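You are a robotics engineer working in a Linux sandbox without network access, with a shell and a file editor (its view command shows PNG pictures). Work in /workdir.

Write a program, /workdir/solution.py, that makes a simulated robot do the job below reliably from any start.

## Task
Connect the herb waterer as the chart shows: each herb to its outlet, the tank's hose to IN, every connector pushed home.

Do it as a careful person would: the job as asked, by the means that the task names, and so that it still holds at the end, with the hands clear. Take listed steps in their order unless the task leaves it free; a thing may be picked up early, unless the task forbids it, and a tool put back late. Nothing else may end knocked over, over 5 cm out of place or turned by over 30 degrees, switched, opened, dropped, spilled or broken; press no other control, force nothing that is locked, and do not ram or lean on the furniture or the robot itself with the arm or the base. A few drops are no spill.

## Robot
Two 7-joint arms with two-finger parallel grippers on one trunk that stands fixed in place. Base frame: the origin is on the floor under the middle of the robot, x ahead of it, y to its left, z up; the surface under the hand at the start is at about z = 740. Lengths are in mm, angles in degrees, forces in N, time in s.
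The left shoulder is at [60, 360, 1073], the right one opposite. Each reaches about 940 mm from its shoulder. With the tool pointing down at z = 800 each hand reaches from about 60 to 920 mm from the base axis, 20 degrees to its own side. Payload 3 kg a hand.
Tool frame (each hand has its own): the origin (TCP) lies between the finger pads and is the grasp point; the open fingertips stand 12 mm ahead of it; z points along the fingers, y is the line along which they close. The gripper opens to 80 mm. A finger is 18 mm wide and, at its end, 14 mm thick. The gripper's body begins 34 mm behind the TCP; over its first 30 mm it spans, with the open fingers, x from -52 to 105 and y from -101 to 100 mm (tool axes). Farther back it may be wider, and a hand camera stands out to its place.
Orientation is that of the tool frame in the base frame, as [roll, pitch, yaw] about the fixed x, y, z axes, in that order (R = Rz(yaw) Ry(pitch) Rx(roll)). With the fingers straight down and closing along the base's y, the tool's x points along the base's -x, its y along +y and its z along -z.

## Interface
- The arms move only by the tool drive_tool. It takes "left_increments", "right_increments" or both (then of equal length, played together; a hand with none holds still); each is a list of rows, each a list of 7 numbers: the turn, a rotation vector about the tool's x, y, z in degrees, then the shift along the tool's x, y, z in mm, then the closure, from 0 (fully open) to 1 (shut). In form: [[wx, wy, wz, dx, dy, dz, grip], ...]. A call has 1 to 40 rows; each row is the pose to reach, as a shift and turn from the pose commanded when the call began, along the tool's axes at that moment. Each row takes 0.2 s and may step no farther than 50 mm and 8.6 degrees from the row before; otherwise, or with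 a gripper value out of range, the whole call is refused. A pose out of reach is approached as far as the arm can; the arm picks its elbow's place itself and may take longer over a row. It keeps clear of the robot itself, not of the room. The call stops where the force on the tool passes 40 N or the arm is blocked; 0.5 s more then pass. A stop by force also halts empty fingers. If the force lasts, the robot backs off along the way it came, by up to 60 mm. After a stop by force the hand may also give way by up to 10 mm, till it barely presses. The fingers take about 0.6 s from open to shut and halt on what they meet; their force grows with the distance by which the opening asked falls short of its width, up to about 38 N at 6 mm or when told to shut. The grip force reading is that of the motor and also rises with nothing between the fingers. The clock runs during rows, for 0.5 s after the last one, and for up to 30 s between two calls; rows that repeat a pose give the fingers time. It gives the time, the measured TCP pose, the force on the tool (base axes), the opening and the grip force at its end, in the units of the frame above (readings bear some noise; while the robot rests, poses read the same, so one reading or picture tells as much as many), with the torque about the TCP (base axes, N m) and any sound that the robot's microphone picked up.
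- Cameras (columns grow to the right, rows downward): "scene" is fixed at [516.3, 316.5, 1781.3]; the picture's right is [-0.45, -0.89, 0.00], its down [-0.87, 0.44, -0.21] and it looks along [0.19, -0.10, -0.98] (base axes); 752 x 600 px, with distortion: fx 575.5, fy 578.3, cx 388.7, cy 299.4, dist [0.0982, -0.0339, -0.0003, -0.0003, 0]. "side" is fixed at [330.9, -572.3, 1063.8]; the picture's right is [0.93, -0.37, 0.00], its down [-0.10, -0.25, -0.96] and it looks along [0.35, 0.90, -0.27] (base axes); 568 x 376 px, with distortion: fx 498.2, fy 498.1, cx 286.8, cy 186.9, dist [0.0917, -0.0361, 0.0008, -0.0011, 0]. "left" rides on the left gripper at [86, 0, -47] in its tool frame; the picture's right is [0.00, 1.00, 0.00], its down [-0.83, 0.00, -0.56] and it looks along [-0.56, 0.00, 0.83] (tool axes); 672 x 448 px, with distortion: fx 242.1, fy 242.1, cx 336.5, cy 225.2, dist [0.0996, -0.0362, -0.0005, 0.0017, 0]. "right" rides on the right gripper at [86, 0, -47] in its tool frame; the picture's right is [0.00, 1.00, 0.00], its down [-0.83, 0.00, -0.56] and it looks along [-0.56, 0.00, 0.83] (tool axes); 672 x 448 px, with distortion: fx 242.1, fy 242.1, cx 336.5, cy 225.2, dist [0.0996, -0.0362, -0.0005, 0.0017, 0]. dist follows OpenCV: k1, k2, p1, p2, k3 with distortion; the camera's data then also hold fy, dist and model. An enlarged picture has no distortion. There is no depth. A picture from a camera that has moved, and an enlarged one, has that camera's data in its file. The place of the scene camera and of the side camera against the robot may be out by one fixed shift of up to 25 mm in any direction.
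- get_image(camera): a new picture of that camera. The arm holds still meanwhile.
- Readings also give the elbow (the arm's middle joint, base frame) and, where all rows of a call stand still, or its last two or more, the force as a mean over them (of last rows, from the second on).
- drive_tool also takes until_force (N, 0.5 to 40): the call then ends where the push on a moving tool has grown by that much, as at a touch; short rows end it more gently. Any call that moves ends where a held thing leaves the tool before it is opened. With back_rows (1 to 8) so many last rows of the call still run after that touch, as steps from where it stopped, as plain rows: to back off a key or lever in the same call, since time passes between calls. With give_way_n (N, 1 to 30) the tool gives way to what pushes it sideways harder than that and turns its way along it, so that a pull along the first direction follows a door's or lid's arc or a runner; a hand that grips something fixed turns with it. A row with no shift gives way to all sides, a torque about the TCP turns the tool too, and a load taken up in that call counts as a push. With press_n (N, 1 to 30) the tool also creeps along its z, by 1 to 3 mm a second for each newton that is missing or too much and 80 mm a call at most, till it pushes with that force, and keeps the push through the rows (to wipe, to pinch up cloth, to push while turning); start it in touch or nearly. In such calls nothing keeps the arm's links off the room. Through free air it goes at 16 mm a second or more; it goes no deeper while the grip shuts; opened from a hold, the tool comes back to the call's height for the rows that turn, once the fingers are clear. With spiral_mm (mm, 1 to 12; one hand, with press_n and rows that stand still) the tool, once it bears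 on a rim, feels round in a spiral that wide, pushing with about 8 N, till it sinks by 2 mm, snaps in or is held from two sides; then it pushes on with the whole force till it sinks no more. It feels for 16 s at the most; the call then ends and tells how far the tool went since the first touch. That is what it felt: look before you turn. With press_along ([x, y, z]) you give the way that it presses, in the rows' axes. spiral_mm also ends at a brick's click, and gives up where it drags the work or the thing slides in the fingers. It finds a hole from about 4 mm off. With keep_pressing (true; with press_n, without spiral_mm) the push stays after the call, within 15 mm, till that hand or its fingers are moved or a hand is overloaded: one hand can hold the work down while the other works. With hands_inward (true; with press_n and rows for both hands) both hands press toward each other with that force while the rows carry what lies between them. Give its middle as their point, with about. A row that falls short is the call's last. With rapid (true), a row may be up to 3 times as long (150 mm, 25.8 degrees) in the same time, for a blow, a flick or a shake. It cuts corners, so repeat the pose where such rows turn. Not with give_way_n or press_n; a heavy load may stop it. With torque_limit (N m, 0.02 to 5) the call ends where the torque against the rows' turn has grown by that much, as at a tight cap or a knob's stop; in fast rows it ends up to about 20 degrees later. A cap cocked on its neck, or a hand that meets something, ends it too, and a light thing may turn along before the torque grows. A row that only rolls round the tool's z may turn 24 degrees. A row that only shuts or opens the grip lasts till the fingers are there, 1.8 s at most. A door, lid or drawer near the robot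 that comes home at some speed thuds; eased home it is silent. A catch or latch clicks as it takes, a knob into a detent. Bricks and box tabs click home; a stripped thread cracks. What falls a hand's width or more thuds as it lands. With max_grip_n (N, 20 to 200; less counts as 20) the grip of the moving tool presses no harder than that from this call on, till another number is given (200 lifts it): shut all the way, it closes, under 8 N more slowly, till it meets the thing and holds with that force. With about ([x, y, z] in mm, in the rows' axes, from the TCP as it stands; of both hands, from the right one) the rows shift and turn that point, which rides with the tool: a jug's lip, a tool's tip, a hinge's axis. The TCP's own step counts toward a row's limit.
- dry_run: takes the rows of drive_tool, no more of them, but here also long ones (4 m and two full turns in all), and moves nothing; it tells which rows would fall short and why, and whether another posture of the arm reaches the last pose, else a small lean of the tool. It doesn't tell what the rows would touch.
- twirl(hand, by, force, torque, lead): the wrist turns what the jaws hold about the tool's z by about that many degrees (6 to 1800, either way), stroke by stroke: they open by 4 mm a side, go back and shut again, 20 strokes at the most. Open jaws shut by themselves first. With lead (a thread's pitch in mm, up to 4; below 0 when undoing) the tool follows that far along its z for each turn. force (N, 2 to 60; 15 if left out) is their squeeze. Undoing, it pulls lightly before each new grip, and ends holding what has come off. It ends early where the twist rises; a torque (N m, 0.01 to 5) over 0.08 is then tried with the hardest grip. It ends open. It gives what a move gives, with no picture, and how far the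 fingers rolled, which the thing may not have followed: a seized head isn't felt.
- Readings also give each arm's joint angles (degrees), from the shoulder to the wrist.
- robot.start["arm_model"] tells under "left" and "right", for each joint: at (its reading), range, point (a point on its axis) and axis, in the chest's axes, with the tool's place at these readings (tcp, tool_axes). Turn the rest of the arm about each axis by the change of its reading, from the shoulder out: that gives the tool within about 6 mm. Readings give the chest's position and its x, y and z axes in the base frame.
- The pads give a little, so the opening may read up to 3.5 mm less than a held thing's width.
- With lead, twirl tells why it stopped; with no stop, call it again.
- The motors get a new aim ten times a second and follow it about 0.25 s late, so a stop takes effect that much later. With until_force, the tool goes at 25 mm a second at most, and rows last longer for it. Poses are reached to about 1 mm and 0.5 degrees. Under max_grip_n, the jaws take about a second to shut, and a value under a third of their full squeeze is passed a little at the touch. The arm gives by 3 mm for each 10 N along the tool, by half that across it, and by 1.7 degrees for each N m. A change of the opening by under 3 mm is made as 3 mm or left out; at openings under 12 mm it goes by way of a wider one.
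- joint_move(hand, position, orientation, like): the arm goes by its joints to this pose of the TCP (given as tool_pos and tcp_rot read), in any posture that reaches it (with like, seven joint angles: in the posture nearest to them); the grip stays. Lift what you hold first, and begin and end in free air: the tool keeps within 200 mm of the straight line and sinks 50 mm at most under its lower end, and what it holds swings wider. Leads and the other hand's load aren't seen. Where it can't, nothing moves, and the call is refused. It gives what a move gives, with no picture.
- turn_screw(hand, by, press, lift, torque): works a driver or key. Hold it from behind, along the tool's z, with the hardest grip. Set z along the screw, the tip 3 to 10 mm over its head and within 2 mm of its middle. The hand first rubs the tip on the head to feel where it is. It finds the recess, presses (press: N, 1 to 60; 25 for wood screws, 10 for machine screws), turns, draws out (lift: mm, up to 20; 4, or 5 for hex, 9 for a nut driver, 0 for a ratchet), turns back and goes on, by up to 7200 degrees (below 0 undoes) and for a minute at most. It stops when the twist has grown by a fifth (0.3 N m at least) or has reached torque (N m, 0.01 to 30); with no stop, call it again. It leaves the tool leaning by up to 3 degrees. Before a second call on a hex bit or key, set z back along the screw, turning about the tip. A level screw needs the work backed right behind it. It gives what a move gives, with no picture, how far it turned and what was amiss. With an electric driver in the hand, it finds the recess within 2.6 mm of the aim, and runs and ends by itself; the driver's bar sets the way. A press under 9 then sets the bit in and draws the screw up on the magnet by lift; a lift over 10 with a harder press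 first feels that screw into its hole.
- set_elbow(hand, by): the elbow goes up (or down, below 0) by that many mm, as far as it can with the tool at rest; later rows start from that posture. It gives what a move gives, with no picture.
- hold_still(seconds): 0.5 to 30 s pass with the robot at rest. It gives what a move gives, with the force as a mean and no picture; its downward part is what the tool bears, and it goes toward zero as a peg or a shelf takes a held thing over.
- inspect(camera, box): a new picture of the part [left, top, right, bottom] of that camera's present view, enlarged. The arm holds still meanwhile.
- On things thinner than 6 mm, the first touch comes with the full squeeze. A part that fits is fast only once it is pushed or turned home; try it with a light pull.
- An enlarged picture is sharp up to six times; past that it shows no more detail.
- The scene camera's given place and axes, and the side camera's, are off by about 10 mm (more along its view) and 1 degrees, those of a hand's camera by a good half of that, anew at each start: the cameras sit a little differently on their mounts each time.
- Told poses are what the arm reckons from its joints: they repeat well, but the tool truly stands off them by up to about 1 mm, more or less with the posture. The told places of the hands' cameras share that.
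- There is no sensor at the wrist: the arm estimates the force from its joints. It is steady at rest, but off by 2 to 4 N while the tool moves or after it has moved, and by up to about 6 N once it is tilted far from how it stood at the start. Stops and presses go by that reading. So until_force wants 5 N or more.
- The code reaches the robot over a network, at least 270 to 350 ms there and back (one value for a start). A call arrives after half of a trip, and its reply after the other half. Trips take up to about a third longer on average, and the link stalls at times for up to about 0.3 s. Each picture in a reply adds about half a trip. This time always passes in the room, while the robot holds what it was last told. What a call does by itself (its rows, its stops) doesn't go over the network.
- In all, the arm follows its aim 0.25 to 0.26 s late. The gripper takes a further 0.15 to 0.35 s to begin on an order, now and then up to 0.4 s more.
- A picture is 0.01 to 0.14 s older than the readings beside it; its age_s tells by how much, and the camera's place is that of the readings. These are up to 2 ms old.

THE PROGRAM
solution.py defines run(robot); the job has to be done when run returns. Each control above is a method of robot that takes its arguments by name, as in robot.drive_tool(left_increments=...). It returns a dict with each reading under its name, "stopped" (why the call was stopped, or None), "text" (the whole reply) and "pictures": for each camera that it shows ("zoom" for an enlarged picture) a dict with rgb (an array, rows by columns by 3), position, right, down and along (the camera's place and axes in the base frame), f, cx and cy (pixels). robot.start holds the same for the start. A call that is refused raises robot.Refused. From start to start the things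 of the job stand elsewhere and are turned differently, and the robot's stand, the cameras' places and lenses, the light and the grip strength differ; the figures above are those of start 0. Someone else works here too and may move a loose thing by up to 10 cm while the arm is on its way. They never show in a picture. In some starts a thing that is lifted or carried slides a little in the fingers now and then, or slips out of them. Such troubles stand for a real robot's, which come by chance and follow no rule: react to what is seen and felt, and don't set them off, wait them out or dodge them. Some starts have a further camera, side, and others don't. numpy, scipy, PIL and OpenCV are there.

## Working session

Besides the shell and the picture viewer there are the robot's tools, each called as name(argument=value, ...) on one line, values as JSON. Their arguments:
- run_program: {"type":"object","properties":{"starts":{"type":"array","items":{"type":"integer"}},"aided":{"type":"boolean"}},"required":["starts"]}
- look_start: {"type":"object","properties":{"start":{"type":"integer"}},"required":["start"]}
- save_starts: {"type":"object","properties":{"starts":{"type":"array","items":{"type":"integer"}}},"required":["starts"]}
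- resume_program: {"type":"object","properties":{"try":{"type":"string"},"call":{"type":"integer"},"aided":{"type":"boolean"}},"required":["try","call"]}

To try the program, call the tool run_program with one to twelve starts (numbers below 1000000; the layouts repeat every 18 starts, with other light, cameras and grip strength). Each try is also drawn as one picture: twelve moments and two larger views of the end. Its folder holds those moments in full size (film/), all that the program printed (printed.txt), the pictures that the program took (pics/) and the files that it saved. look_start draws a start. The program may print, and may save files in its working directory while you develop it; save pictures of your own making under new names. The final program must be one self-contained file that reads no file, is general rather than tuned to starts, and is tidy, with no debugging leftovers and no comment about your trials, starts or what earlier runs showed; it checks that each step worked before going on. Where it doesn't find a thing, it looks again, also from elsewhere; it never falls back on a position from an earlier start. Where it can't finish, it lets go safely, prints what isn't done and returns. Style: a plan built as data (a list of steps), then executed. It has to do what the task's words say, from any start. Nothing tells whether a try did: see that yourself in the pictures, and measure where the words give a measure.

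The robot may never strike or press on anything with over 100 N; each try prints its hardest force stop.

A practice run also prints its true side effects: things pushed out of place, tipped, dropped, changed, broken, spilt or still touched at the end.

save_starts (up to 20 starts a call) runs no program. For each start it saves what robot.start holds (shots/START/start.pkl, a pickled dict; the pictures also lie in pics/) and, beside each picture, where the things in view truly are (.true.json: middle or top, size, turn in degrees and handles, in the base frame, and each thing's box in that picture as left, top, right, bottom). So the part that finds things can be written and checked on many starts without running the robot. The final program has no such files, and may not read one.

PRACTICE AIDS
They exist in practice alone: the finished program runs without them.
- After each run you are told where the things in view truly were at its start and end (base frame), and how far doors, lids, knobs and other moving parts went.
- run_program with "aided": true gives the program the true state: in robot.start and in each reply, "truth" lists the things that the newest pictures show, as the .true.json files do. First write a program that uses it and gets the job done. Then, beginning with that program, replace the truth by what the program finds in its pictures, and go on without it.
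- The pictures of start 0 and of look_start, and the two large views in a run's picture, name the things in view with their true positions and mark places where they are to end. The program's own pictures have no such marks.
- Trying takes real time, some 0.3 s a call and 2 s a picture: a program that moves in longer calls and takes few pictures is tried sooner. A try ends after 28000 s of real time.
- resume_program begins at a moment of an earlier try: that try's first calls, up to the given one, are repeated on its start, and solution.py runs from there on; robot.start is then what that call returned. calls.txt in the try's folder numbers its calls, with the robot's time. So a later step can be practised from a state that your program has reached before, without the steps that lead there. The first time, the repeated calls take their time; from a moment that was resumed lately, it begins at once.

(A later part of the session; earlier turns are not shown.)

```bash
cd /workdir; sed -n 420,645p src/p6_skills.py
```

```text
    @staticmethod
    def push(arm, pose, axis, force):
        """Pushes along an axis with this force at most and tells how far short of a pose the tool ends."""
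        short = (pose.position - arm.pose.position) @ axis
        arm.shift(np.linspace(0, short + 24, 41)[1:, None] * axis, until_force=force)
        note("push", force, [l for l in arm.link.readings["text"].split("\n") if l.startswith("heard")], arm.pose.position - pose.position, arm.pose.tilt - pose.tilt, arm.force, arm.reading("moment"))
        return (pose.position - arm.pose.position) @ axis

    def plug(self, grip, socket):
        """Takes a connector to a socket and pushes it home."""
        arm, lying = grip.arm, self.take(grip)
        held = Held.of(lying, arm.pose)
        held = self.sight(grip, replace(held, position=held.position * [1, 0, 1]), socket)
        home = self.home_of(socket, held.colour)
        pose = held.pose_for(home)
        arm.glide(pose.shifted(-18 * home.axis + 24 * UP), pose.shifted(-15 * home.axis), speed=60.0)
        if np.linalg.norm(arm.force) > 12.0:
            arm.glide(pose.shifted(-40 * home.axis + 40 * UP), speed=60.0)
            raise Trouble("something is in the hand's way before the socket")
        arm.settle(pose.shifted(-12 * home.axis))
        if self.push(arm, pose, home.axis, 30.0) > PIN_LENGTH - 3.5:
            arm.shift([np.zeros(3)] * 3, press_n=12.0, spiral_mm=4.0, press_along=(home.axis @ arm.pose.axes).tolist())
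            note("spiral", arm.pose.position - pose.position, arm.link.readings["text"][:300])
            if self.push(arm, pose, home.axis, 28.0) > PIN_LENGTH - 3.5:
                arm.glide(arm.pose.shifted(-15 * home.axis), speed=30.0)
                raise Trouble("the pin does not go into the socket")
        self.plugged[socket] = home
        self.release(arm, home)
        return home

    @staticmethod
    def release(arm, home):
        arm.set_opening(GRIP_OPENING)
        arm.glide(arm.pose.shifted(25 * UP - 4 * home.axis), speed=50.0)

    def gap_at(self, arm, home):
        """Looks, if need be again from elsewhere, how far a plugged connector stands off its socket,
        and where that socket is now."""
        for back, height, tilt in ((45, 95, 10.0), (30, 125, 5.0)):
            pose = Pose(home.point(-back) + height * UP, home.yaw, tilt)
            if np.linalg.norm(arm.pose.position - pose.position) < 150:
                arm.glide(arm.pose.at_height(max(arm.pose.position[2], home.position[2] + 60)), pose, speed=150.0)
            if not arm.is_at(pose, 6.0):
                self.park(arm)
                self.fly(arm, pose)
            found = gap_at_socket(arm.look_at(home.point(FRONT), 4), home)
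            note("gap", found and found[0], found and found[1] - home.point(FRONT))
            if found:
                return found
        return None, None

    def seat(self, socket):
        """Makes sure that a plugged connector is home. One that is not hangs down a little, so it is
        gripped as it hangs, levelled and pushed again."""
        home = self.plugged[socket]
        grip = Grip(home, DEEP - 1.0)
        grip.arm = arm = self.use(next((arm for arm in (self.active, *self.arms)
                                        if arm.posture_for(grip.pose().shifted(5 * home.axis))), self.active))
        arm.asked_opening = GRIP_OPENING
        for more_droop, force in ((0.0, 33.0), (1.0, 36.0), (-1.5, 38.0), (2.0, 38.0), (None, None)):
            gap, place = self.gap_at(arm, home)
            if gap is None or gap > PIN_LENGTH + 3.0:
                del self.plugged[socket]
                raise Trouble("the connector has not stayed in its socket")
            given_way = np.linalg.norm(place - home.point(FRONT))
            if given_way > 2.0:
                home.position = place - FRONT * home.axis
            if gap < FLUSH:
                return
            if given_way > 8.0 and force is not None:
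                self.line_up()
                self.use(arm).asked_opening = GRIP_OPENING
                continue
            if force is None:
                raise Trouble(f"the connector stays {gap:.1f} mm short of home")
            droop = more_droop + (np.clip(4.3 * gap, 3.0, 6.0) if gap < 3.0 else 3.0)
            hanging = replace(home, position=home.point(FRONT - gap + 0.5) - FRONT * heading(home.yaw, droop), pitch=droop)
            start = replace(grip.pose(hanging), tilt=GRIP_TILT + droop)
            arm.move(start.shifted(30 * UP), speed=100.0)
            arm.glide(start, speed=30.0, until_force=12.0)
            arm.set_opening(0.0)
            note("regrip", arm)
            if grip.holds():
                arm.glide(grip.pose().shifted((0.5 - gap) * home.axis))
                self.push(arm, grip.pose(), home.axis, force)
            self.release(arm, home)

    def let_go(self, arm):
        """Puts down whatever a hand may hold and raises it."""
        if 2.0 < arm.opening < 17.0 and arm.asked_opening == 0.0:
            out, along, height = self.row.measure(arm.pose.position)
            if height > 30:
                arm.glide(replace(arm.pose, position=self.row.point(max(out, CARRY_OUT - 20), along, height)), speed=80.0)
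                arm.glide(arm.pose.at_height(self.row.table + HIGH + 1.0), speed=60.0, until_force=12.0)
        arm.set_opening(max(GRIP_OPENING, arm.opening + 4.0))
        arm.glide(arm.pose.at_height(max(arm.pose.position[2], self.row.table + 120)), speed=80.0)

    def rake(self, connector, arm, start):
        """Draws a connector that lies too near the boxes for the hand out toward the robot."""
        row = self.row
        stroke = np.clip(135 - row.measure(connector.position)[0], 25, 80) + 6
        self.raked_at.append((connector.position, start.position))
        arm.asked_opening = 0.0
        self.fly(arm, start.shifted(45 * UP))
        if arm.glide(start, speed=30.0, until_force=10.0) and arm.pose.position[2] > start.position[2] + 8.0:
            raise Trouble("the fingers came down on something")
        arm.glide(arm.pose.shifted(-stroke * row.inward), speed=50.0)
        arm.move(arm.pose.shifted(3 * row.inward + 50 * UP), speed=80.0)

    def relay(self, grip, new):
        """Lays a connector in a new place."""
        arm = grip.arm
        self.take(grip)
        pose = replace(grip.pose(new), yaw=arm.pose.yaw + wrap(new.yaw - grip.connector.yaw))
        lift = (10.0 if grip.on_tube else 25.0) * UP
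        arm.move(arm.pose.shifted(lift), pose.shifted(lift), speed=80.0)
        arm.glide(pose.shifted(2.0 * UP), speed=30.0, until_force=12.0)
        self.let_go(arm)

    def move_aside(self, connector, grips, survey, socket=None, least=20.0):
        """Lays a connector in a free place, if one of the grips allows that, and tells whether it did."""
        for grip in islice(grips, 6):
            new = self.free_place(grip, survey, socket, least)
            if new:
                note("relay", socket, grip.arm.name, grip.rise, grip.back, grip.turn, bool(grip.on_tube), self.row.measure(grip.pose().position), self.row.measure(new.position), new.yaw)
                self.relay(grip, new)
                vars(connector).update(vars(new))
                return True
        return False

    def make_ready(self, connector, socket, survey):
        """Moves a connector that cannot be plugged in as it lies, or else the neighbour that hems it in."""
        beside_boxes = not self.hand_is_clear(Grip(connector, HIGH).pose(), 7.0) and abs(connector.axis @ self.row.left) > 0.6
        if beside_boxes and self.row.measure(connector.position)[0] < 160:
            start = self.rake_start(connector, survey)
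            if start:
                note("rake", self.row.measure(start[1].position), start[0].name)
                self.rake(connector, *start)
                return
        body = [connector.point(along) for along in (TAIL, 0.0, FRONT)]
        nearest = sorted(survey.connectors, key=lambda other: gap_to(other, np.array(body)))
        if not any(self.move_aside(each, self.any_grips(each, survey), survey, socket if each is connector else None)
                   for each in nearest if gap_to(each, np.array(body)) < 30):
            self.failed_at, self.raked_at = [], []
            raise Trouble("there is no room to take the connector")

    # Chores: each tells whether it found something to do.

    def push_box_back(self):
        """Pushes a box that stands out of line against the batten behind, so that it won't give way to a plug:
        at its middle, or at its outer end if it is too heavy for that."""
        row = self.row
        outs = row.measure(row.sockets)[:, 0]
        for box in self.boxes:
            free, middle = self.free_sockets(box), row.sockets[box].mean(axis=0)
            if outs[box].max() < 4.0 or not free:
                continue
            for socket in min(free, key=lambda each: np.linalg.norm(row.sockets[each] - middle)), max(free, key=outs.item):
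                if socket not in self.pushed_back and (outs[socket] > 8.0 or self.pushed_back.isdisjoint(box)):
                    self.pushed_back.add(socket)
                    touch = Pose(row.sockets[socket] - 14 * row.inward + 4 * UP, row.yaw, 33.0)
                    arm = next(iter(self.arms_for(touch.shifted(40 * row.inward))), self.arms[0])
                    arm.asked_opening = 0.0
                    self.fly(arm, replace(touch, tilt=20.0).shifted(-25 * row.inward + 40 * UP))
                    arm.glide(touch.shifted(-10 * row.inward), speed=80.0)
                    note("push back", box, socket, outs[box], arm)
                    self.push(arm, touch.shifted(outs[socket] * row.inward), row.inward, 33.0)
                    arm.glide(replace(arm.pose, tilt=25.0).shifted(-20 * row.inward + 10 * UP), speed=60.0)
                    return True
        return False

    def line_up(self):
        for _ in range(4):
            self.overlook()
            if not self.push_box_back():
                break

    def push_tank_back(self, survey):
        """Pushes the tank back, once and not far, if it leaves the hand no room at the socket beside it."""
        row, arm = self.row, self.arms[1]
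        outs, alongs = survey.tank.T
        left = alongs.max(initial=-np.inf)
        excess = outs[alongs > left - 40].max(initial=0.0) - TANK_LEEWAY
        if excess <= 0 or "tank" in self.pushed_back or len(row.sockets) - 1 in self.plugged:
            return False
        self.pushed_back.add("tank")
        touch = Pose(row.point(outs[alongs > left - 70].max() + 15, left - TANK_WIDTH / 2, 45), row.yaw, 39.0)
        arm.asked_opening = 0.0
        self.fly(arm, replace(touch, tilt=20.0).shifted(-40 * row.inward + 50 * UP))
        arm.glide(touch.shifted(-12 * row.inward), speed=60.0)
        arm.glide(touch.shifted(min(excess + 6, 42) * row.inward), speed=20.0, until_force=25.0)
        note("tank", excess, arm)
        arm.glide(replace(arm.pose, tilt=25.0).shifted(-40 * row.inward + 20 * UP), speed=60.0)
        return True

    def haul_in(self, survey):
        """Draws in a tube whose connector hangs over the table's edge, by swinging it round its other end."""
        row, path = self.row, hanging_tube(survey, self.unpaired)
        for grip in self.workable(self.tube_grips(None, path[:-16]), survey) if path is not None else ():
            start, pivot = grip.arm.posture_for(grip.pose()).at_height(row.table + 35), path[-10]
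            for turn in sorted(range(-100, 101, 10), key=abs):
                arc = [replace(start, yaw=start.yaw + angle, position=pivot + Rotation.from_euler(
                    "z", angle, degrees=True).apply(start.position - pivot)) for angle in np.linspace(0, turn, 5)]
                out, along, _ = row.measure(arc[-1].position)
                ends_as = grip.arm.posture_for(arc[-1])
                if out < CARRY_OUT and abs(along) < 430 and ends_as and abs(ends_as.yaw - arc[-1].yaw) < 1 and self.hand_is_clear(arc[-1]):
                    note("haul", grip.arm.name, row.measure([pivot, start.position, arc[-1].position]).ravel(), start.yaw, turn)
                    self.take(grip)
                    grip.arm.glide(*arc, speed=70.0)
                    note("hauled", grip.arm)
                    self.let_go(grip.arm)
                    return True
        return False

    def clear_edge(self, survey, chosen):
        """Draws in a loose tube whose middle is over the table's edge, or an end that the tube with the
        chosen connector could sweep off."""
        for tube in self.loose_tubes(survey):
            reach = (self.row.measure(tube.points)[:, 0].max() if len(tube.path)
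                     else reach_of(self.row, *(end.point(TAIL) for end in tube.ends)))
            overhangs = reach > survey.edge - 3
            for end in sorted(tube.ends, key=lambda end: abs(self.row.measure(end.position)[1])):
                if overhangs or (chosen not in tube.ends and self.row.measure(end.position)[0] > survey.edge - 25):
                    if self.move_aside(end, (grip for grip in self.any_grips(end, survey) if not grip.on_tube), survey):
                        return True
        return False
```

```bash
cd /workdir; cat src/p7_plan.py src/dev_tail.py; cat exh.py; cat ex.py
```

```text
# -------------------------------------------------------------------- plan

# In each round a step gets so many moves, and so many that fail; the job gets so many failures in all.
ROUNDS, MOVES, FAILURES, ALL_FAILURES = 3, 16, 4, 14
# A tube's second end that is less sure than this to be the right one is moved and traced anew, so many times.
SURE, DOUBTS = 12.0, 3


@dataclass(eq=False)
class Step:
    """One connection: the sockets that the ends of one tube, or the hose's one end, go into."""
    name: str
    colour: str
    sockets: tuple
    moves: int = 0
    failures: int = 0
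    doubts: int = 0

    @property
    def is_given_up(self):
        return self.moves >= MOVES or self.failures >= FAILURES

    def give_new_chance(self):
        self.moves, self.failures = min(self.moves, MOVES - 5), min(self.failures, FAILURES - 2)

    def other_socket(self, socket):
        return self.sockets[-1 - self.sockets.index(socket)]

    def is_plugged(self, worker):
        return all(socket in worker.plugged for socket in self.sockets)

    def boots(self, worker):
        return [worker.home_of(socket, self.colour).point(TAIL) for socket in self.sockets]


def make_plan(pairs, inlet):
    """A step for each line of the chart, with its sockets from left to right."""
    pots = sorted(pot for pot, _ in pairs)
    outlets = sorted(outlet for _, outlet in pairs)
    return [*(Step(f"pot {pots.index(pot) + 1} to outlet {outlets.index(outlet) + 1} (from the left)",
                   "green", tuple(sorted((pot, outlet)))) for pot, outlet in pairs),
            Step("the tank's hose to IN", "blue", (inlet,))]


class Outlook:
    """Weighs the orders of the steps, and the tubes to use for them, by where their loops will lie:
    a loop should neither bury a connector that is still loose nor sweep a tube off the table.
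    Places are given as (out, along)."""

    def __init__(self, worker, survey, plan):
        self.worker, self.survey, self.row, self.plan = worker, survey, worker.row, plan
        self.loops = {step: self.loop_of(step) for step in plan}
        self.hindrance, self.beginning = cache(self.hindrance), cache(self.beginning)
        self.sweeps, self.best = cache(self.sweeps), cache(self.best)

    def flat(self, points):
        return self.row.measure(points)[..., :2]

    def loop_of(self, step):
        ends, length = step.boots(self.worker), TUBE_LENGTH
        if step.colour == "blue":
            ends, length = [*ends, self.row.point(30, self.flat(self.row.sockets[-1])[1] - 130, 0)], HOSE_LENGTH
        (out, along), (_, other_along) = self.flat(ends)
        angles = np.linspace(0, np.pi, 80)
        return np.column_stack([out + (reach_of(self.row, *ends, length) - out) * np.sin(angles),
                                along + (other_along - along) * (1 - np.cos(angles)) / 2])

    def beginning(self, step, tube):
        """The drawback of the better end to begin with, that end and its socket."""
        if step.colour == "blue":
            return 0.0, tube.ends[0], step.sockets[0]
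        choices = []
        ends = sorted(tube.ends, key=lambda end: -end.position @ self.row.left)
        for end, socket, boot in zip(ends, step.sockets, step.boots(self.worker)):
            lying = tube.other_end(end).point(TAIL)
            overhang = max(reach_of(self.row, boot, lying, TUBE_LENGTH - 40) - self.survey.edge + 15, 0)
            upset = abs(np.linalg.norm(lying - boot) - (TUBE_LENGTH - 50))
            choices.append((3 * overhang + 0.1 * upset, end, socket))
        return min(choices, key=lambda choice: choice[0])

    def hindrance(self, step, tube, earlier):
        """How much an earlier step's loop would cover the tube's ends where they are to be taken, and
        how much it would hook the tube when its last end is carried back along it."""
        loop, (_, first, socket) = self.loops[earlier], self.beginning(step, tube)
        anchor, goal = self.flat(self.row.sockets[[socket, step.other_socket(socket)]])[:, 1]
        places = self.flat([first.position, tube.other_end(first).position])
        places[1, 1] = np.clip(places[1, 1], anchor - TUBE_LENGTH + 75, anchor + TUBE_LENGTH - 75)
        raked = np.maximum(places, [CARRY_OUT, -np.inf])
        gaps = np.linalg.norm(np.stack([places, raked])[:, :, None] - loop, axis=3).min(axis=(0, 2))
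        out, along = self.flat(tube.points).T
        depth = np.interp(along, loop[::-1, 1], loop[::-1, 0], -np.inf, -np.inf) - out
        passed = depth[(along - places[1, 1]) * (along - goal) < 0]
        hooked = np.clip((passed.max() + 15) / 80, 0, 1) if np.any(passed < 15) else 0.0
        if "blue" in (step.colour, earlier.colour):
            return 1.5 * np.clip((45 - gaps) / 25, 0, 1), 120 * hooked
        return np.clip((45 - gaps) / 25, 0, 1), 12 * hooked + 25 * (max(depth.max(), 0) / 150) ** 2

    def sweeps(self, step, tube, other):
        """The drawback of this tube's loop pushing another tube toward the table's edge."""
        loop, own = self.loops[step], self.flat(tube.points)
        out, along = self.flat(other.points).T
        outside = out > np.interp(along, *own[np.argsort(own[:, 1])].T[::-1]) - 10
        if "blue" in (step.colour, other.ends[0].colour) or not np.any(
                outside & (along < loop[0, 1] + 100) & (along > loop[-1, 1] - 100)):
            return 0.0
        return 200.0 if loop[:, 0].max() > self.survey.edge - 40 else 3.0

    def best(self, steps, tubes):
        """The least drawback of making these steps with these tubes, and the steps in that order with their tubes."""
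        earlier = [step for step in self.plan if step not in steps and (step.is_plugged(self.worker) or not step.is_given_up)]
        choices = []
        for step, tube in product(steps, tubes):
            if step.colour == tube.ends[0].colour:
                hindrances = [self.hindrance(step, tube, each) for each in earlier]
                covered = sum((cover for cover, _ in hindrances), np.zeros(2))
                later, order = self.best(tuple(each for each in steps if each is not step),
                                         tuple(each for each in tubes if each is not tube))
                drawback = (self.beginning(step, tube)[0] + 15 * np.sum(covered + covered ** 2)
                            + sum(hook for _, hook in hindrances)
                            + sum(self.sweeps(step, tube, other) for other in tubes if other is not tube)
                            + 0.5 * len(tubes) * max(15 - tube.sureness, 0))
                choices.append((drawback + later, [(step, tube), *order]))
        return min(choices, key=lambda choice: choice[0], default=(0.0, []))


def pending(worker, plan):
    """The steps that are still to be worked on, any that is begun first."""
    steps = [step for step in plan if not step.is_plugged(worker) and not step.is_given_up]
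    return sorted(steps, key=lambda step: not set(step.sockets) & set(worker.plugged))


def next_move(worker, survey, plan):
    """The step to go on with, its connector and its socket."""
    steps = pending(worker, plan)
    for socket in set(steps[0].sockets) & set(worker.plugged):
        done = worker.plugged[socket]
        tube = worker.tube_of(done)
        if not tube or tube.other_end(done) not in survey.connectors:
            raise Trouble("the tube's other end is not in sight")
        return steps[0], tube.other_end(done), steps[0].other_socket(socket)
    hoses = [Tube((end, end), NO_PATH, first_stretch(survey, end)) for end in survey.connectors if end.colour == "blue"]
    outlook = Outlook(worker, survey, plan)
    drawback, order = outlook.best(tuple(steps), (*worker.loose_tubes(survey), *hoses))
    if not order:
        raise Trouble("no loose tube is in sight")
    note("ORDER", round(drawback), [(step.sockets, round(worker.row.measure(tube.points)[:, 0].mean())) for step, tube in order])
    return order[0][0], *outlook.beginning(*order[0])[1:]


def look_round(worker, plan):
    """Surveys the table; gives None instead if something had to be put right first."""
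    survey = worker.survey([socket for step in plan if step.colour == "green" and not step.is_plugged(worker)
                            for socket in step.sockets])
    return None if worker.push_tank_back(survey) or worker.push_box_back() or worker.haul_in(survey) else survey


def advance(worker, survey, step, connector, socket):
    """Plugs a connector in and sees that it is home, or else makes that possible and safe."""
    if connector.colour == "green" and worker.clear_edge(survey, connector):
        return
    grip, tube = worker.direct_grip(connector, socket, survey), worker.tube_of(connector)
    if grip and tube and tube.sureness < SURE and step.other_socket(socket) in worker.plugged and step.doubts < DOUBTS:
        step.doubts += 1
        if worker.move_aside(connector, worker.any_grips(connector, survey), survey, socket, least=70.0):
            return
    if grip is None:
        worker.make_ready(connector, socket, survey)
        return
    home = worker.plug(grip, socket)
    if tube:
        tube.ends = tuple(home if end is connector else end for end in tube.ends)
    worker.seat(socket)


def recover(worker, step, trouble):
    print(f"{step.name}: {trouble}")
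    step.failures += 1
    with suppress(Trouble):
        worker.let_go(worker.active)


def connect(worker, plan):
    """Works on the steps until they are plugged or given up."""
    while pending(worker, plan) and sum(step.failures for step in plan) < ALL_FAILURES:
        step = pending(worker, plan)[0]
        try:
            survey = look_round(worker, plan)
            if survey:
                step, connector, socket = next_move(worker, survey, plan)
                note("MOVE", step.name[:17], socket, worker.row.measure(connector.position), round(connector.yaw), worker.tube_of(connector) and round(worker.tube_of(connector).sureness), [round(t.sureness) for t in worker.tubes], len(survey.connectors), survey.edge)
                advance(worker, survey, step, connector, socket)
        except Trouble as trouble:
            recover(worker, step, trouble)
        step.moves += 1
        if step.is_plugged(worker):
            ends = {worker.plugged[socket] for socket in step.sockets}
            worker.tubes = [tube for tube in worker.tubes if not ends & set(tube.ends)]
            for other in plan:
                other.give_new_chance()


def is_home(worker, step):
    """Checks a step's connectors, and pushes one again that has come loose."""
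    try:
        for socket in step.sockets:
            if socket in worker.plugged:
                worker.seat(socket)
    except Trouble as trouble:
        recover(worker, step, trouble)
        return False
    return step.is_plugged(worker)


def execute(worker, plan):
    """Makes the connections and then checks every one; gives the steps that are not done."""
    for _ in range(ROUNDS):
        connect(worker, plan)
        left_over = [step for step in plan if not is_home(worker, step)]
        if not left_over or sum(step.failures for step in plan) >= ALL_FAILURES:
            break
        plan = [replace(step, moves=0, failures=0) for step in plan]
    return left_over


def run(robot):
    worker = Worker(robot)
    try:
        worker.find_sockets()
        pairs, inlet = worker.read_chart()
        left_over = execute(worker, make_plan(pairs, inlet))
        print("Not done: " + "; ".join(step.name for step in left_over) if left_over else "All connectors are home.")
    except Trouble as trouble:
        print(f"Not done: {trouble}")
    for arm in worker.arms:
        with suppress(Trouble):
            worker.park(arm)

# ---- development only
import pickle, time, traceback, sys
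np.set_printoptions(precision=1, suppress=True, linewidth=220)
LOG, NOTES, EVENTS, W = [], {}, [], [None]
_corrected = Arm.corrected
def _logged(self, picture):
    view = _corrected(self, picture)
    f = sys._getframe(2)
    while f.f_code.co_name.startswith('<'): f = f.f_back
    w = W[0]
    LOG.append(dict(hand=self.name, tag=f.f_code.co_name, view={k: v for k, v in vars(view).items() if k != 'rgb'},
                    pose=vars(self.pose), opening=self.opening, clock=self.link.readings.get('clock'), truth=self.link.readings.get('truth'),
                    calls=CALLS[0], sockets=None if w.row is None else w.row.sockets.copy(), plugged={k: c.colour for k, c in w.plugged.items()}))
    return view
Arm.corrected = _logged
CALLS = [0]
LIMIT = 2200
_call = Link.call
def _counted(self, control, **a):
    CALLS[0] += 1
    if W[0].arms[0].link.readings['clock'] > LIMIT: raise SystemError('time limit')
    r = _call(self, control, **a)
    if control not in ('inspect', 'get_image'):
        h = 'right' if 'right_increments' in a or a.get('hand') == 'right' else 'left'
        extra = [l for l in r['text'].split('\n') if not l.startswith(('left_', 'right_', 'chest', 'clock', 'truth'))]
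        f = sys._getframe(1); names = []
        while f and len(names) < 5: names.append(f.f_code.co_name); f = f.f_back
        TRACE.append(f"{CALLS[0]} t{r.get('clock')} {'<'.join(names)} {h} {r.get(h+'_tool_pos')} {r.get(h+'_tcp_rot')} F{r.get(h+'_force')} o{r.get(h+'_opening')} J{r.get(h+'_joint angles')} E{r.get(h+'_elbow')} {r.get('stopped')} {' '.join(extra)[:400]}")
    return r
TRACE = []
Link.call = _counted
def _fmt(x):
    if isinstance(x, Arm):
        return f"{x.name} {W[0].row.measure(x.pose.position)} {x.pose.angles} F{x.force} o{x.opening}"
    if isinstance(x, dict): return ' '.join(_fmt(v) for v in x.values())
    if isinstance(x, float): return f"{x:.2f}"
    return str(x)
def note(*a):
    line = f"[{CALLS[0]} p{len(LOG)} t{W[0].arms[0].link.readings['clock']:.0f}] " + ' '.join(_fmt(x) for x in a)
    EVENTS.append(line)
_print = print
def print(*a):
    note('PRINT', *a); _print(*a)
_init = Worker.__init__
RESUME = None
def _winit(self, robot):
    W[0] = self
    if not RESUME:
        _init(self, robot)
        NOTES['first'] = {a.name: (vars(a.first_pose), vars(a.first_view)) for a in self.arms}
        return
    old = pickle.load(open(f'/workdir/runs/{RESUME[0]}/log.pkl', 'rb')); n = old['notes']
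    s0 = pickle.load(open('/workdir/shots/0/start.pkl', 'rb'))
    robot.start['pictures'] = s0['pictures']
    _init(self, robot)
    for a in self.arms:
        a.mount = n['mounts'][a.name]
        if 'first' in n: a.first_pose, a.first_view = Pose(**n['first'][a.name][0]), View(**n['first'][a.name][1])
        else: a.first_pose = Pose(np.zeros(3))
        if a.opening < 17: a.asked_opening = 0.0
    NOTES['first'] = {a.name: (vars(a.first_pose), vars(a.first_view)) for a in self.arms}
    self.row, self.boxes = Row(n['sockets'].copy()), [[0, 1, 2], [3, 4, 5, 6, 7, 8], [9, 10]]
    last = [e for e in old['log'] if e['calls'] <= RESUME[1]][-1]
    self.active = self.arms[last['hand'] == 'right']
    if 'sockets' in last: self.row.sockets[:] = last['sockets']
    self.plugged = {k: self.home_of(k, c) for k, c in last['plugged'].items()}
    self.find_sockets = lambda: None
    self.read_chart = lambda: ([(0, 5), (1, 7), (2, 3), (9, 6), (10, 4)], 8)
    CALLS[0] = RESUME[1]
Worker.__init__ = _winit
_run = run
EXPERIMENT = None
def run(robot):
    try:
        (EXPERIMENT or _run)(robot)
    except Exception:
        print(traceback.format_exc())
    finally:
        w = W[0]
        if w.row is not None: NOTES.update(sockets=next((e['sockets'] for e in LOG if e['sockets'] is not None), w.row.sockets), mounts={a.name: a.mount for a in w.arms})
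        pickle.dump(dict(log=LOG, notes=NOTES), open('log.pkl', 'wb'))
        open('trace.txt', 'w').write('\n'.join(TRACE) + '\n')
        open('events.txt', 'w').write('\n'.join(EVENTS) + '\n')
def tr(w,k):
    T=[t for t in w.arms[0].link.readings['truth'] if t['name']=='green connector']
    t=min(T,key=lambda t:np.linalg.norm(np.array(t['centre'])-w.row.sockets[k])); return t['centre'],t['tilt']
def st(a,pose,tag=''):
    note(tag,a.pose.position-pose.position,np.round(a.pose.angles-pose.angles,1),'F',a.force,'M',np.round(a.reading('moment')*100),a.opening)
RESUME=('029_start115',212)
```

```bash
cd /workdir; cat src/p4_conn.py src/p5_survey.py src/p5_trace.py
```

```text
# -------------------------------------------------------------- connectors

# A connector's outline as (place along its axis, half its width): an eight-sided body and a boot.
BODY = [(-13.8, 6.3), (-12.5, 7.5), (12.3, 7.5), (14.0, 6.7)]
BOOT = [(-22.0, 3.7), (-13.8, 4.5)]
FRONT, TAIL, PIN_LENGTH, HALF_WIDTH = 14.0, -22.0, 8.0, 7.5
TUBE_RADIUS = 3.0


@dataclass(eq=False)
class Connector:
    """The pose of a connector: the middle of its body and the way its pin points."""
    colour: str
    position: np.ndarray
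    yaw: float
    pitch: float = 0.0
    roll: float = 0.0

    @property
    def axis(self):
        return heading(self.yaw, self.pitch)

    def point(self, along):
        return self.position + along * self.axis

    def hulls(self):
        """The corners of the body and those of the boot."""
        turn = Rotation.from_euler("ZYX", [self.yaw, -self.pitch, self.roll + 22.5], degrees=True).as_matrix()
        octagon = ring(1 / np.cos(np.pi / 8), 8)
        return [self.position + np.vstack([np.column_stack([np.full(8, along), half * octagon])
                                           for along, half in part]) @ turn.T for part in (BODY, BOOT)]


def outlines(connector, view):
    """The convex outlines of body and boot in a picture, as corners and outward normals."""
    result = []
    for hull in connector.hulls():
        pixels = view.project(hull)
        corners = pixels[cv2.convexHull(pixels.astype(np.float32), returnPoints=False)[:, 0]]
        sides = np.roll(corners, -1, axis=0) - corners
        result.append((corners, sides[:, ::-1] * [1, -1] / np.maximum(np.linalg.norm(sides, axis=1), 1e-9)[:, None]))
    return result


def outside_by(shapes, pixels):
    """How far pixels lie outside the outlines; below 0 inside."""
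    return np.min([(pixels @ normals.T - (corners * normals).sum(axis=1)).max(axis=1)
                   for corners, normals in shapes], axis=0)


def find_edges(connector, view, tints, reach):
    """Where the colour really ends near the connector's outline, which of these places border on
    something dark that may hide it, and how many places were tried."""
    scale, shapes = view.scale_at(connector.position), outlines(connector, view)
    points, normals = [], []
    for corners, outward in shapes:
        for start, end, normal in zip(corners, np.roll(corners, -1, axis=0), outward):
            count = int(np.linalg.norm(end - start) / scale + 0.5)
            points += [start + (end - start) * (k + 0.5) / count for k in range(count)]
            normals += [normal] * count
    points, normals = np.array(points), np.array(normals)
    free = outside_by(shapes, points) > -0.1 * scale
    points, normals = points[free], normals[free]
    offsets = np.linspace(-reach, reach, 41) * scale
    profiles = sample(tints, points[:, None] + offsets[None, :, None] * normals[:, None])
    ends = (profiles[:, :-1] > 0) & (profiles[:, 1:] <= 0)
    nearest = np.where(ends, np.abs(offsets[:-1]), np.inf).argmin(axis=1)
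    each = np.arange(len(points))
    before, after = profiles[each, nearest], profiles[each, nearest + 1]
    shift = offsets[nearest] + (offsets[1] - offsets[0]) * before / np.maximum(before - after, 1e-6)
    edges = points + shift[:, None] * normals
    kept = ends.any(axis=1) & np.all((edges > 2) & (edges < view.size - 3), axis=1)
    if connector.colour == "blue":
        hose = view.project([connector.point(TAIL - back) for back in range(0, 12)])
        kept &= np.linalg.norm(edges[:, None] - hose, axis=2).min(axis=1) > (TUBE_RADIUS + 2.5) * scale
    value = view.rgb.max(axis=2)
    beyond = sample(value, edges + normals * max(scale, 2.5))
    within = np.median(sample(value, edges - normals * 1.5 * scale))
    return edges[kept], (beyond < 0.45 * within)[kept], len(points)


def fit_connector(guess, views, slack, reach=4.0):
    """The connector's pose that fits its outline in the views, and the part of the outline that
    agrees. `slack` tells how far it may be from the guess: along and across its axis, in height,
    and in yaw, pitch and roll."""
    ahead = heading(guess.yaw)
    frame = np.array([ahead, np.cross(UP, ahead), UP])

    def moved(change):
        return Connector(guess.colour, guess.position + change[:3] @ frame,
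                         *(np.array([guess.yaw, guess.pitch, guess.roll]) + change[3:]))

    views = [view for view in views if view.shows(guess.position)]
    if not views:
        return guess, 0.0
    tints = [tint(cv2.GaussianBlur(view.rgb, (0, 0), 0.7), guess.colour) for view in views]
    change, agreeing = np.zeros(6), 0.0
    for width in (reach, reach, 2.0, 1.5):
        found = [find_edges(moved(change), view, image, width) for view, image in zip(views, tints)]

        def misses(trial, found=found):
            parts = []
            for view, (edges, hidden, _) in zip(views, found):
                miss = outside_by(outlines(moved(trial), view), edges) / view.scale_at(guess.position)
                parts.append(np.where(hidden & (miss < 0), 0.15 * miss, miss))
            return np.concatenate(parts)

        change = least_squares(lambda trial: np.concatenate([misses(trial), 0.5 * trial / slack]), change,
                               loss="soft_l1", f_scale=0.3, x_scale=[1, 1, 1, 4, 4, 8], max_nfev=12).x
        agreeing = np.sum(np.abs(misses(change)) < 0.8) / sum(tried for *_, tried in found)
    return moved(change), float(agreeing)


def gap_at_socket(view, home):
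    """How far a connector stands off its socket, seen from above, and where that socket is; None if it
    is not in the socket. The gap shows as a wider band of the socket's dark disc over its front edge."""
    socket, beside = home.point(FRONT), heading(home.yaw + 90)
    heights, asides = np.arange(40.0, -40.0, -0.1), np.arange(-20.0, 20.0, 0.25)
    patch = view.resample(socket + heights[:, None, None] * UP + asides[:, None] * beside)
    _, parts = cv2.connectedComponents((tint(cv2.blur(patch, (5, 11)), home.colour) > 0.03).astype(np.uint8))
    sizes = np.bincount(parts[250:650, 50:110].ravel(), minlength=2)[1:]
    if sizes.max() < 2000:
        return None
    body = parts == sizes.argmax() + 1
    top = np.flatnonzero(body.sum(axis=1) > 16)[0]
    middle = int(np.clip(np.nonzero(body[top:top + 70])[1].mean(), 8, len(asides) - 9))
    arc = ring(1.0, 36)[20:35] / [0.25, 0.1]
    centres = np.stack(np.meshgrid(middle + np.arange(-12, 13, 2), top + np.arange(-40, 110, 2)), -1).reshape(-1, 1, 2)
    inner, outer = (sample(cv2.blur(patch.max(axis=2), (3, 7)).astype(np.float32), centres + radius * arc).mean(axis=1)
                    for radius in (SOCKET_RADIUS - 1, SOCKET_RADIUS + 1))
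    disc = (outer - inner).argmax()
    if inner[disc] > 0.55 * outer[disc]:
        return None
    slopes = ndimage.gaussian_filter1d(patch[:, middle - 8:middle + 9].mean(axis=1), 4, axis=0, order=1)
    first = max(centres[disc, 0, 1] - int(10 * SOCKET_RADIUS) - 12, 0)
    rim = first + slopes[first:first + 25].sum(axis=1).argmin()
    first = max(rim + 15, top - 15)
    front = first + (slopes[:, 1 if home.colour == "green" else 2] - slopes[:, 0])[first:first + 100].argmax()
    sight = socket + heights[rim] * UP + asides[middle] * beside - view.position
    place = view.position + sight * (socket[2] + SOCKET_RADIUS - view.position[2]) / sight[2] - SOCKET_RADIUS * UP
    sight = place - view.position
    band = (heights[rim] - heights[front]) * (sight @ home.axis) / ((socket - view.position) @ home.axis)
    return (band - SOCKET_RADIUS + BODY[-1][1] + 0.1) * (sight @ home.axis) / -sight[2], place


# ------------------------------------------------------------------ survey

class Survey:
    """The table in front of the sockets as a map, 1 mm a pixel, made of views from one place."""

    def __init__(self, views, row, plugged):
        self.views, self.row, self.eye = views, row, views[0].position
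        self.grid = plane_grid(row.point(-20, 580, TUBE_RADIUS), -row.left, -row.inward, 1160, 380, 1.0)
        self.rgb, self.seen = mosaic(views, self.grid)
        self.dark, self.middles = tube_maps(self.rgb)
        out, along, _ = np.moveaxis(row.measure(self.grid), -1, 0)
        self.edge = self.find_edge()
        bluish = (tint(cv2.blur(self.rgb, (3, 3)), "blue") > -0.17) & (out < 130) & (along < row.measure(row.sockets[-1])[1])
        tank = cv2.morphologyEx((bluish & self.seen).astype(np.uint8), cv2.MORPH_OPEN, disc_kernel(12))
        self.tank = np.column_stack([out[tank > 0], along[tank > 0]])
        self.blue = (tint(self.rgb, "blue") > 0.1) & (tank == 0)
        self.on_table = (self.seen & (out > row.front_at(along) + 2) & (out < self.edge + 15)
                         & (cv2.dilate(tank, disc_kernel(6)) == 0))
        self.beyond = self.seen & (out > self.edge + 2)
        self.connectors = self.spot("green", plugged)
        if all(connector.colour != "blue" for connector in plugged):
            self.connectors += self.spot("blue", plugged)[:1]
        self.cords = (self.dark > 0.8) | self.blue
        for connector in self.connectors:
            self.cords &= (self.dark > 0.8) | (cv2.dilate(self.silhouette(connector), disc_kernel(2)) == 0)

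    def find_edge(self):
        """How far out the table ends: the strongest change of colour that runs all along the row."""
        first = 200
        profile = np.median(self.rgb[first:-20, 200:-200].astype(np.float32), axis=1)
        line = first + np.abs(ndimage.gaussian_filter1d(profile, 1.5, axis=0, order=1)).sum(axis=1).argmax()
        return self.row.measure(self.grid[line, 0])[0]

    def cords_at(self, points):
        """How many of these points lie under a tube or the hose."""
        columns, lines = np.round(self.pixels(points)).astype(int).T
        return int(self.cords[np.clip(lines, 0, len(self.cords) - 1), np.clip(columns, 0, self.cords.shape[1] - 1)].sum())

    def is_crossed(self, connector):
        """Whether a tube lies over a connector, and so is raised beside it."""
        return self.cords_at([connector.point(along) + HALF_WIDTH * UP for along in np.arange(-11, 12)]) >= 3

    def pixels(self, points):
        """Where points appear in the map."""
        rays = np.asarray(points) - self.eye
        points = self.eye + rays * (self.grid[0, 0, 2] - self.eye[2]) / rays[..., 2:]
        return (points - self.grid[0, 0]) @ np.array([-self.row.left, -self.row.inward]).T

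    def points(self, pixels, height=TUBE_RADIUS):
        """The points so high over the table that appear at these pixels."""
        rays = self.grid[0, 0] + np.asarray(pixels) @ [-self.row.left, -self.row.inward] - self.eye
        return self.eye + rays * (self.row.table + height - self.eye[2]) / rays[..., 2:]

    def silhouette(self, connector, corner=(0, 0), shape=None):
        """The connector's shape in the map, or in the part of it with this corner and shape."""
        image = np.zeros(shape or self.seen.shape, np.uint8)
        for hull in connector.hulls():
            corners = np.round(16 * (self.pixels(hull) - corner)).astype(np.int32)
            cv2.fillConvexPoly(image, cv2.convexHull(corners), 1, shift=4)
        return image

    def spot(self, colour, plugged):
        """The loose connectors of a colour, the plainest first."""
        coloured = (tint(cv2.GaussianBlur(self.rgb, (0, 0), 0.7), colour) > 0) & self.on_table
        covered = (self.dark > 0.5) | (cv2.dilate(self.blue.astype(np.uint8), disc_kernel(1)) > 0) & (colour != "blue")
        evidence = np.where(coloured, 1.0, np.where(covered, 0.0, -1.0)).astype(np.float32)
        for connector in plugged:
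            evidence[cv2.dilate(self.silhouette(connector), disc_kernel(4)) > 0] = 0.0
        evidence, found = np.pad(evidence, 60, constant_values=-1.0), []
        crowding = cv2.blur((evidence > 0).astype(np.float32), (13, 13))
        while crowding.max() > 0.45 and len(found) < SOCKET_COUNT + 3:
            line, column = np.unravel_index(crowding.argmax(), crowding.shape)
            match, guess = self.best_template(colour, evidence[line - 60:line + 61, column - 60:column + 61],
                                              np.array([column, line]) - 60)
            crowding[line - 6:line + 7, column - 6:column + 7] = 0.0
            if match < 0.42:
                continue
            connector, agreeing = fit_connector(guess, self.sharpest(guess.position), [3, 3, 0.2, 8, 2, 3])
            connector = connector if agreeing > 0.35 else guess
            explained = np.pad(cv2.dilate(self.silhouette(connector), disc_kernel(1)), 60) > 0
            evidence[explained], crowding[explained] = -0.3, 0.0
            found.append((match, connector))
        return [connector for _, connector in sorted(found, key=lambda entry: -entry[0])]

    def best_template(self, colour, evidence, pixel):
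        """The lying connector that best explains the evidence round a pixel of the map, and how well."""
        best = (-1.0, None)
        for yaw in range(0, 360, 10):
            trial = Connector(colour, self.points(pixel, HALF_WIDTH), yaw)
            body = self.silhouette(trial, pixel - 42, (85, 85))
            template = ((1.25 * body - 0.25 * cv2.dilate(body, disc_kernel(2))) / body.sum()).astype(np.float32)
            _, match, _, place = cv2.minMaxLoc(cv2.matchTemplate(evidence, template, cv2.TM_CCORR))
            trial.position = self.points(pixel + np.array(place) - 18, HALF_WIDTH)
            if colour == "green":
                behind, ahead = (sample(self.dark, self.pixels([trial.point(way * along) for along in range(25, 36)]))
                                 for way in (-1, 1))
                match += 0.12 * (behind.mean() - ahead.mean())
            if match > best[0]:
                best = (match, trial)
        return best

    def sharpest(self, point):
        """The best view of a point, in a list; an empty one if there is none."""
        views = [view for view in self.views if view.shows(point, 30 * view.scale_at(point))]
        return sorted(views, key=lambda view: view.focal[0])[-1:]


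def tube_maps(rgb):
    """How much each pixel looks like black tube, and like the sheen along its middle, from 0 to 1."""
    smooth = cv2.GaussianBlur(rgb, (0, 0), 0.7)
    value = smooth.max(axis=2)
    surround = cv2.blur(cv2.morphologyEx(value, cv2.MORPH_CLOSE, disc_kernel(16)), (9, 9)).astype(np.float32)
    dark = np.clip((0.5 - value / (surround + 1)) / 0.22, 0.0, 1.0).astype(np.float32)
    inside = np.minimum(cv2.GaussianBlur(dark, (0, 0), 1.3) / 0.85, 1.0)
    ridge = cv2.morphologyEx(smooth[..., 2], cv2.MORPH_TOPHAT, disc_kernel(2)) / (0.03 * surround + 1)
    return dark, inside * (0.9 + 0.1 * np.minimum(ridge, 1.0))


# ------------------------------------------------------------------- tubes

TUBE_LENGTH, HOSE_LENGTH = 554.0, 400.0
STRIDE = 5.0
TURNS = np.radians([0, -3, 3, -7, 7, -12, 12, -19, 19, -28, 28])
NO_PATH = 90.0


def thin_out(points, ways, costs):
    """The states of a search to go on with: the cheapest, but not so many from one place that a
    bundle of tubes could crowd out the branches that leave it."""
    def cells(states, size, angle):
        return np.round(np.column_stack([points[states, :2] / size, ways[states] / angle])).astype(np.int64) @ [1 << 32, 1 << 16, 1]

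    order = np.argsort(costs)
    order = order[costs[order] < costs[order[0]] + 25]
    order = order[np.sort(np.unique(cells(order, 1.5, 0.1), return_index=True)[1])]
    regions = cells(order, 8.0, 0.5)
    grouped = np.argsort(regions, kind="stable")
    ranks = np.empty(len(order))
    ranks[grouped] = np.arange(len(order)) - np.searchsorted(regions[grouped], regions[grouped])
    return order[np.argsort(costs[order] + 0.7 * ranks)[:700]]


def spread_along(survey, likeness, start):
    """A beam search along the tube behind a connector. It pays for leaving the black and for bending,
    and yields its places, bearings (in radians), costs and history at each stride."""
    raised = start.position[2] - survey.row.table - TUBE_RADIUS
    places = start.point(TAIL)[None, :2] + np.outer([0, -1.5, 1.5], heading(start.yaw + 90)[:2])
    ways, costs, history = np.full(3, np.radians(start.yaw + 180)), np.zeros(3), []
    falling_for, height = 20.0 + 2.8 * raised, raised
    for count in range(1, int((TUBE_LENGTH + 45) / STRIDE)):
        lower = raised * (0.5 + 0.5 * np.cos(np.pi * min(count * STRIDE / falling_for, 1.0)))
        stride, height = np.sqrt(STRIDE ** 2 - (height - lower) ** 2), lower
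        parents = np.repeat(np.arange(len(ways)), len(TURNS))
        turns = np.tile(TURNS, len(ways))
        ways = ways[parents] + turns
        steps = stride * np.column_stack([np.cos(ways), np.sin(ways)])
        points = np.column_stack([places[parents] + steps, np.full(len(ways), survey.row.table + TUBE_RADIUS + height)])
        halfway = points - np.column_stack([steps / 2, np.zeros(len(ways))])
        black = sample(likeness, survey.pixels(np.stack([halfway, points]))).mean(axis=0)
        costs = costs[parents] + 2.5 * (1 - black) + 5.0 * turns ** 2
        kept = thin_out(points, ways, costs)
        places, ways, costs = points[kept, :2], ways[kept], costs[kept]
        history.append((points[kept], parents[kept]))
        yield places, ways, costs, history


def follow_tube(survey, start, goals, likeness):
    """For each goal the cost and the points of the likeliest tube of the known length from the start's
    boot to the goal's."""
    leeway = 4.0 + 0.2 * (start.position[2] - survey.row.table - TUBE_RADIUS)
    best = [(NO_PATH, None)] * len(goals)
    for places, ways, costs, history in spread_along(survey, likeness, start):
        length = len(history) * STRIDE
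        for index, goal in enumerate(goals if length >= TUBE_LENGTH - 50 else ()):
            gaps = goal.point(TAIL)[:2] - places
            ahead, beside = gaps @ goal.axis[:2], gaps @ heading(goal.yaw + 90)[:2]
            totals = (costs + (beside / 3) ** 2 + (np.maximum(np.abs(ahead) - 4, 0) / 2) ** 2
                      + (wrap(np.degrees(ways) - goal.yaw) / 20) ** 2 + ((length + ahead - TUBE_LENGTH) / leeway) ** 2)
            if totals.min() < best[index][0]:
                best[index] = (totals.min(), path_to(totals.argmin(), history))
    return best


def first_stretch(survey, connector):
    """The points of the tube or hose behind a connector, as far as can be told without its other end."""
    likeness = survey.middles if connector.colour == "green" else cv2.blur(survey.blue.astype(np.float32), (5, 5))
    return path_to(0, next(islice(spread_along(survey, likeness, connector), 44, None))[-1])


def hanging_tube(survey, other_ends):
    """The points, from the table's edge on, of the tube that joins one of these ends to a connector
    that is seen to hang over the edge, or None."""
    green = (tint(cv2.GaussianBlur(survey.rgb, (0, 0), 0.7), "green") > 0.05) & survey.beyond
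    crowding = cv2.GaussianBlur(green.astype(np.float32), (0, 0), 3.0)
    if crowding.max() < 0.4:
        return None
    hanging = survey.points(np.array(np.unravel_index(crowding.argmax(), crowding.shape)[::-1]))
    least, path = NO_PATH, None
    for end in other_ends:
        for _, ways, costs, history in spread_along(survey, survey.middles, end):
            points = history[-1][0]
            gaps = hanging - points
            totals = (costs - 0.15 * len(history) + np.linalg.norm(gaps, axis=1) / 20
                      + (wrap(np.degrees(np.arctan2(gaps[:, 1], gaps[:, 0]) - ways)) / 40) ** 2)
            totals[survey.row.measure(points)[:, 0] < survey.edge - 5] = np.inf
            if totals.min() < least:
                least, path = totals.min(), path_to(totals.argmin(), history)[::-1]
    return None if path is None else path[survey.row.measure(path)[:, 0] < survey.edge]


def reach_of(row, one, other, length=TUBE_LENGTH):
    """How far out from the front a tube reaches that bows outward between two points."""
    (out, along, _), (other_out, other_along, _) = row.measure([one, other])
    chord = max(np.hypot(out - other_out, along - other_along), 1.0)
    bulge = 0.43 * np.sqrt(max(length ** 2 - chord ** 2, 0.0)) * abs(along - other_along) / chord
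    parts = np.linspace(0, 1, 21)
    return np.max(out + (other_out - out) * parts + 4 * bulge * parts * (1 - parts))


def path_to(state, history):
    path = []
    for points, parents in reversed(history):
        path.append(points[state])
        state = parents[state]
    return np.array(path[::-1])


@dataclass(eq=False)
class Tube:
    """Two connectors that seem joined, how sure that is, and the tube's points from the first on."""
    ends: tuple
    sureness: float
    path: np.ndarray

    @property
    def points(self):
        return np.vstack([self.ends[0].position, self.path, self.ends[1].position])

    def other_end(self, end):
        return self.ends[self.ends[0] is end]

    def path_from(self, end):
        return self.path if end is self.ends[0] else self.path[::-1]


def pairings(indices):
    """All ways to pair an even number of indices."""
    if not indices:
        return [[]]
    first, rest = indices[0], indices[1:]
    return [[(first, other)] + more for other in rest for more in pairings([k for k in rest if k != other])]


def recognise(earlier, present):
    """For each earlier connector the index of the present one that it is, and how sure that is."""
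    def unlikeness(a, b):
        moved = np.linalg.norm(a.position - b.position) / 4 + abs(wrap(a.yaw - b.yaw)) / 12
        return 4.0 * np.log1p(moved ** 2)

    costs = np.array([[unlikeness(a, b) for b in present] + [40.0] * len(earlier) for a in earlier])
    rows, columns = linear_sum_assignment(costs)
    known = {}
    for index, match in zip(rows, columns):
        if match < len(present):
            barred = costs.copy()
            barred[index, match] = 1e3
            known[earlier[index]] = match, barred[linear_sum_assignment(barred)].sum() - costs[rows, columns].sum()
    return known


def find_tubes(survey, ends, expected, earlier_tubes):
    """Pairs the ends by the tubes that are seen now, and by which of them were joined before. Where
    fewer ends are seen than expected, stand-ins take the places of the missing ones."""
    likeness = survey.middles.copy()
    for connector in survey.connectors:
        likeness = np.maximum(likeness, np.float32(0.6) * cv2.dilate(survey.silhouette(connector), disc_kernel(2)))
    seen, count = len(ends), max(expected, len(ends) + len(ends) % 2)
    costs, paths = np.full((count, count), NO_PATH), {}
    for a, start in enumerate(ends[:-1]):
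        for b, (cost, path) in enumerate(follow_tube(survey, start, ends[a + 1:], likeness), a + 1):
            costs[a, b], paths[a, b] = cost, np.zeros((0, 3)) if path is None else path
    costs = 12.0 * np.log1p((costs - min(costs.min(), 35.0)) / 8.0)
    costs[:seen, seen:], costs[seen:] = 8.0, 0.0
    known = recognise([end for tube in earlier_tubes for end in tube.ends], ends) if earlier_tubes and ends else {}
    for tube in earlier_tubes:
        found = sorted(known[end] for end in tube.ends if end in known)
        if found:
            partner = found[1][0] if len(found) == 2 else slice(seen, None)
            costs[found[0][0], partner] -= min(tube.sureness / 2, 20.0 * len(found), *(sure for _, sure in found))
    ways = np.array(pairings(list(range(count))))
    totals = costs[ways[..., 0], ways[..., 1]].sum(axis=1)
    tubes = []
    for a, b in ways[totals.argmin()]:
        if b < seen:
            without = totals[~np.all(ways == (a, b), axis=2).any(axis=1)]
            tubes.append(Tube((ends[a], ends[b]), without.min(initial=totals.min() + NO_PATH) - totals.min(), paths[a, b]))
    return tubes
```

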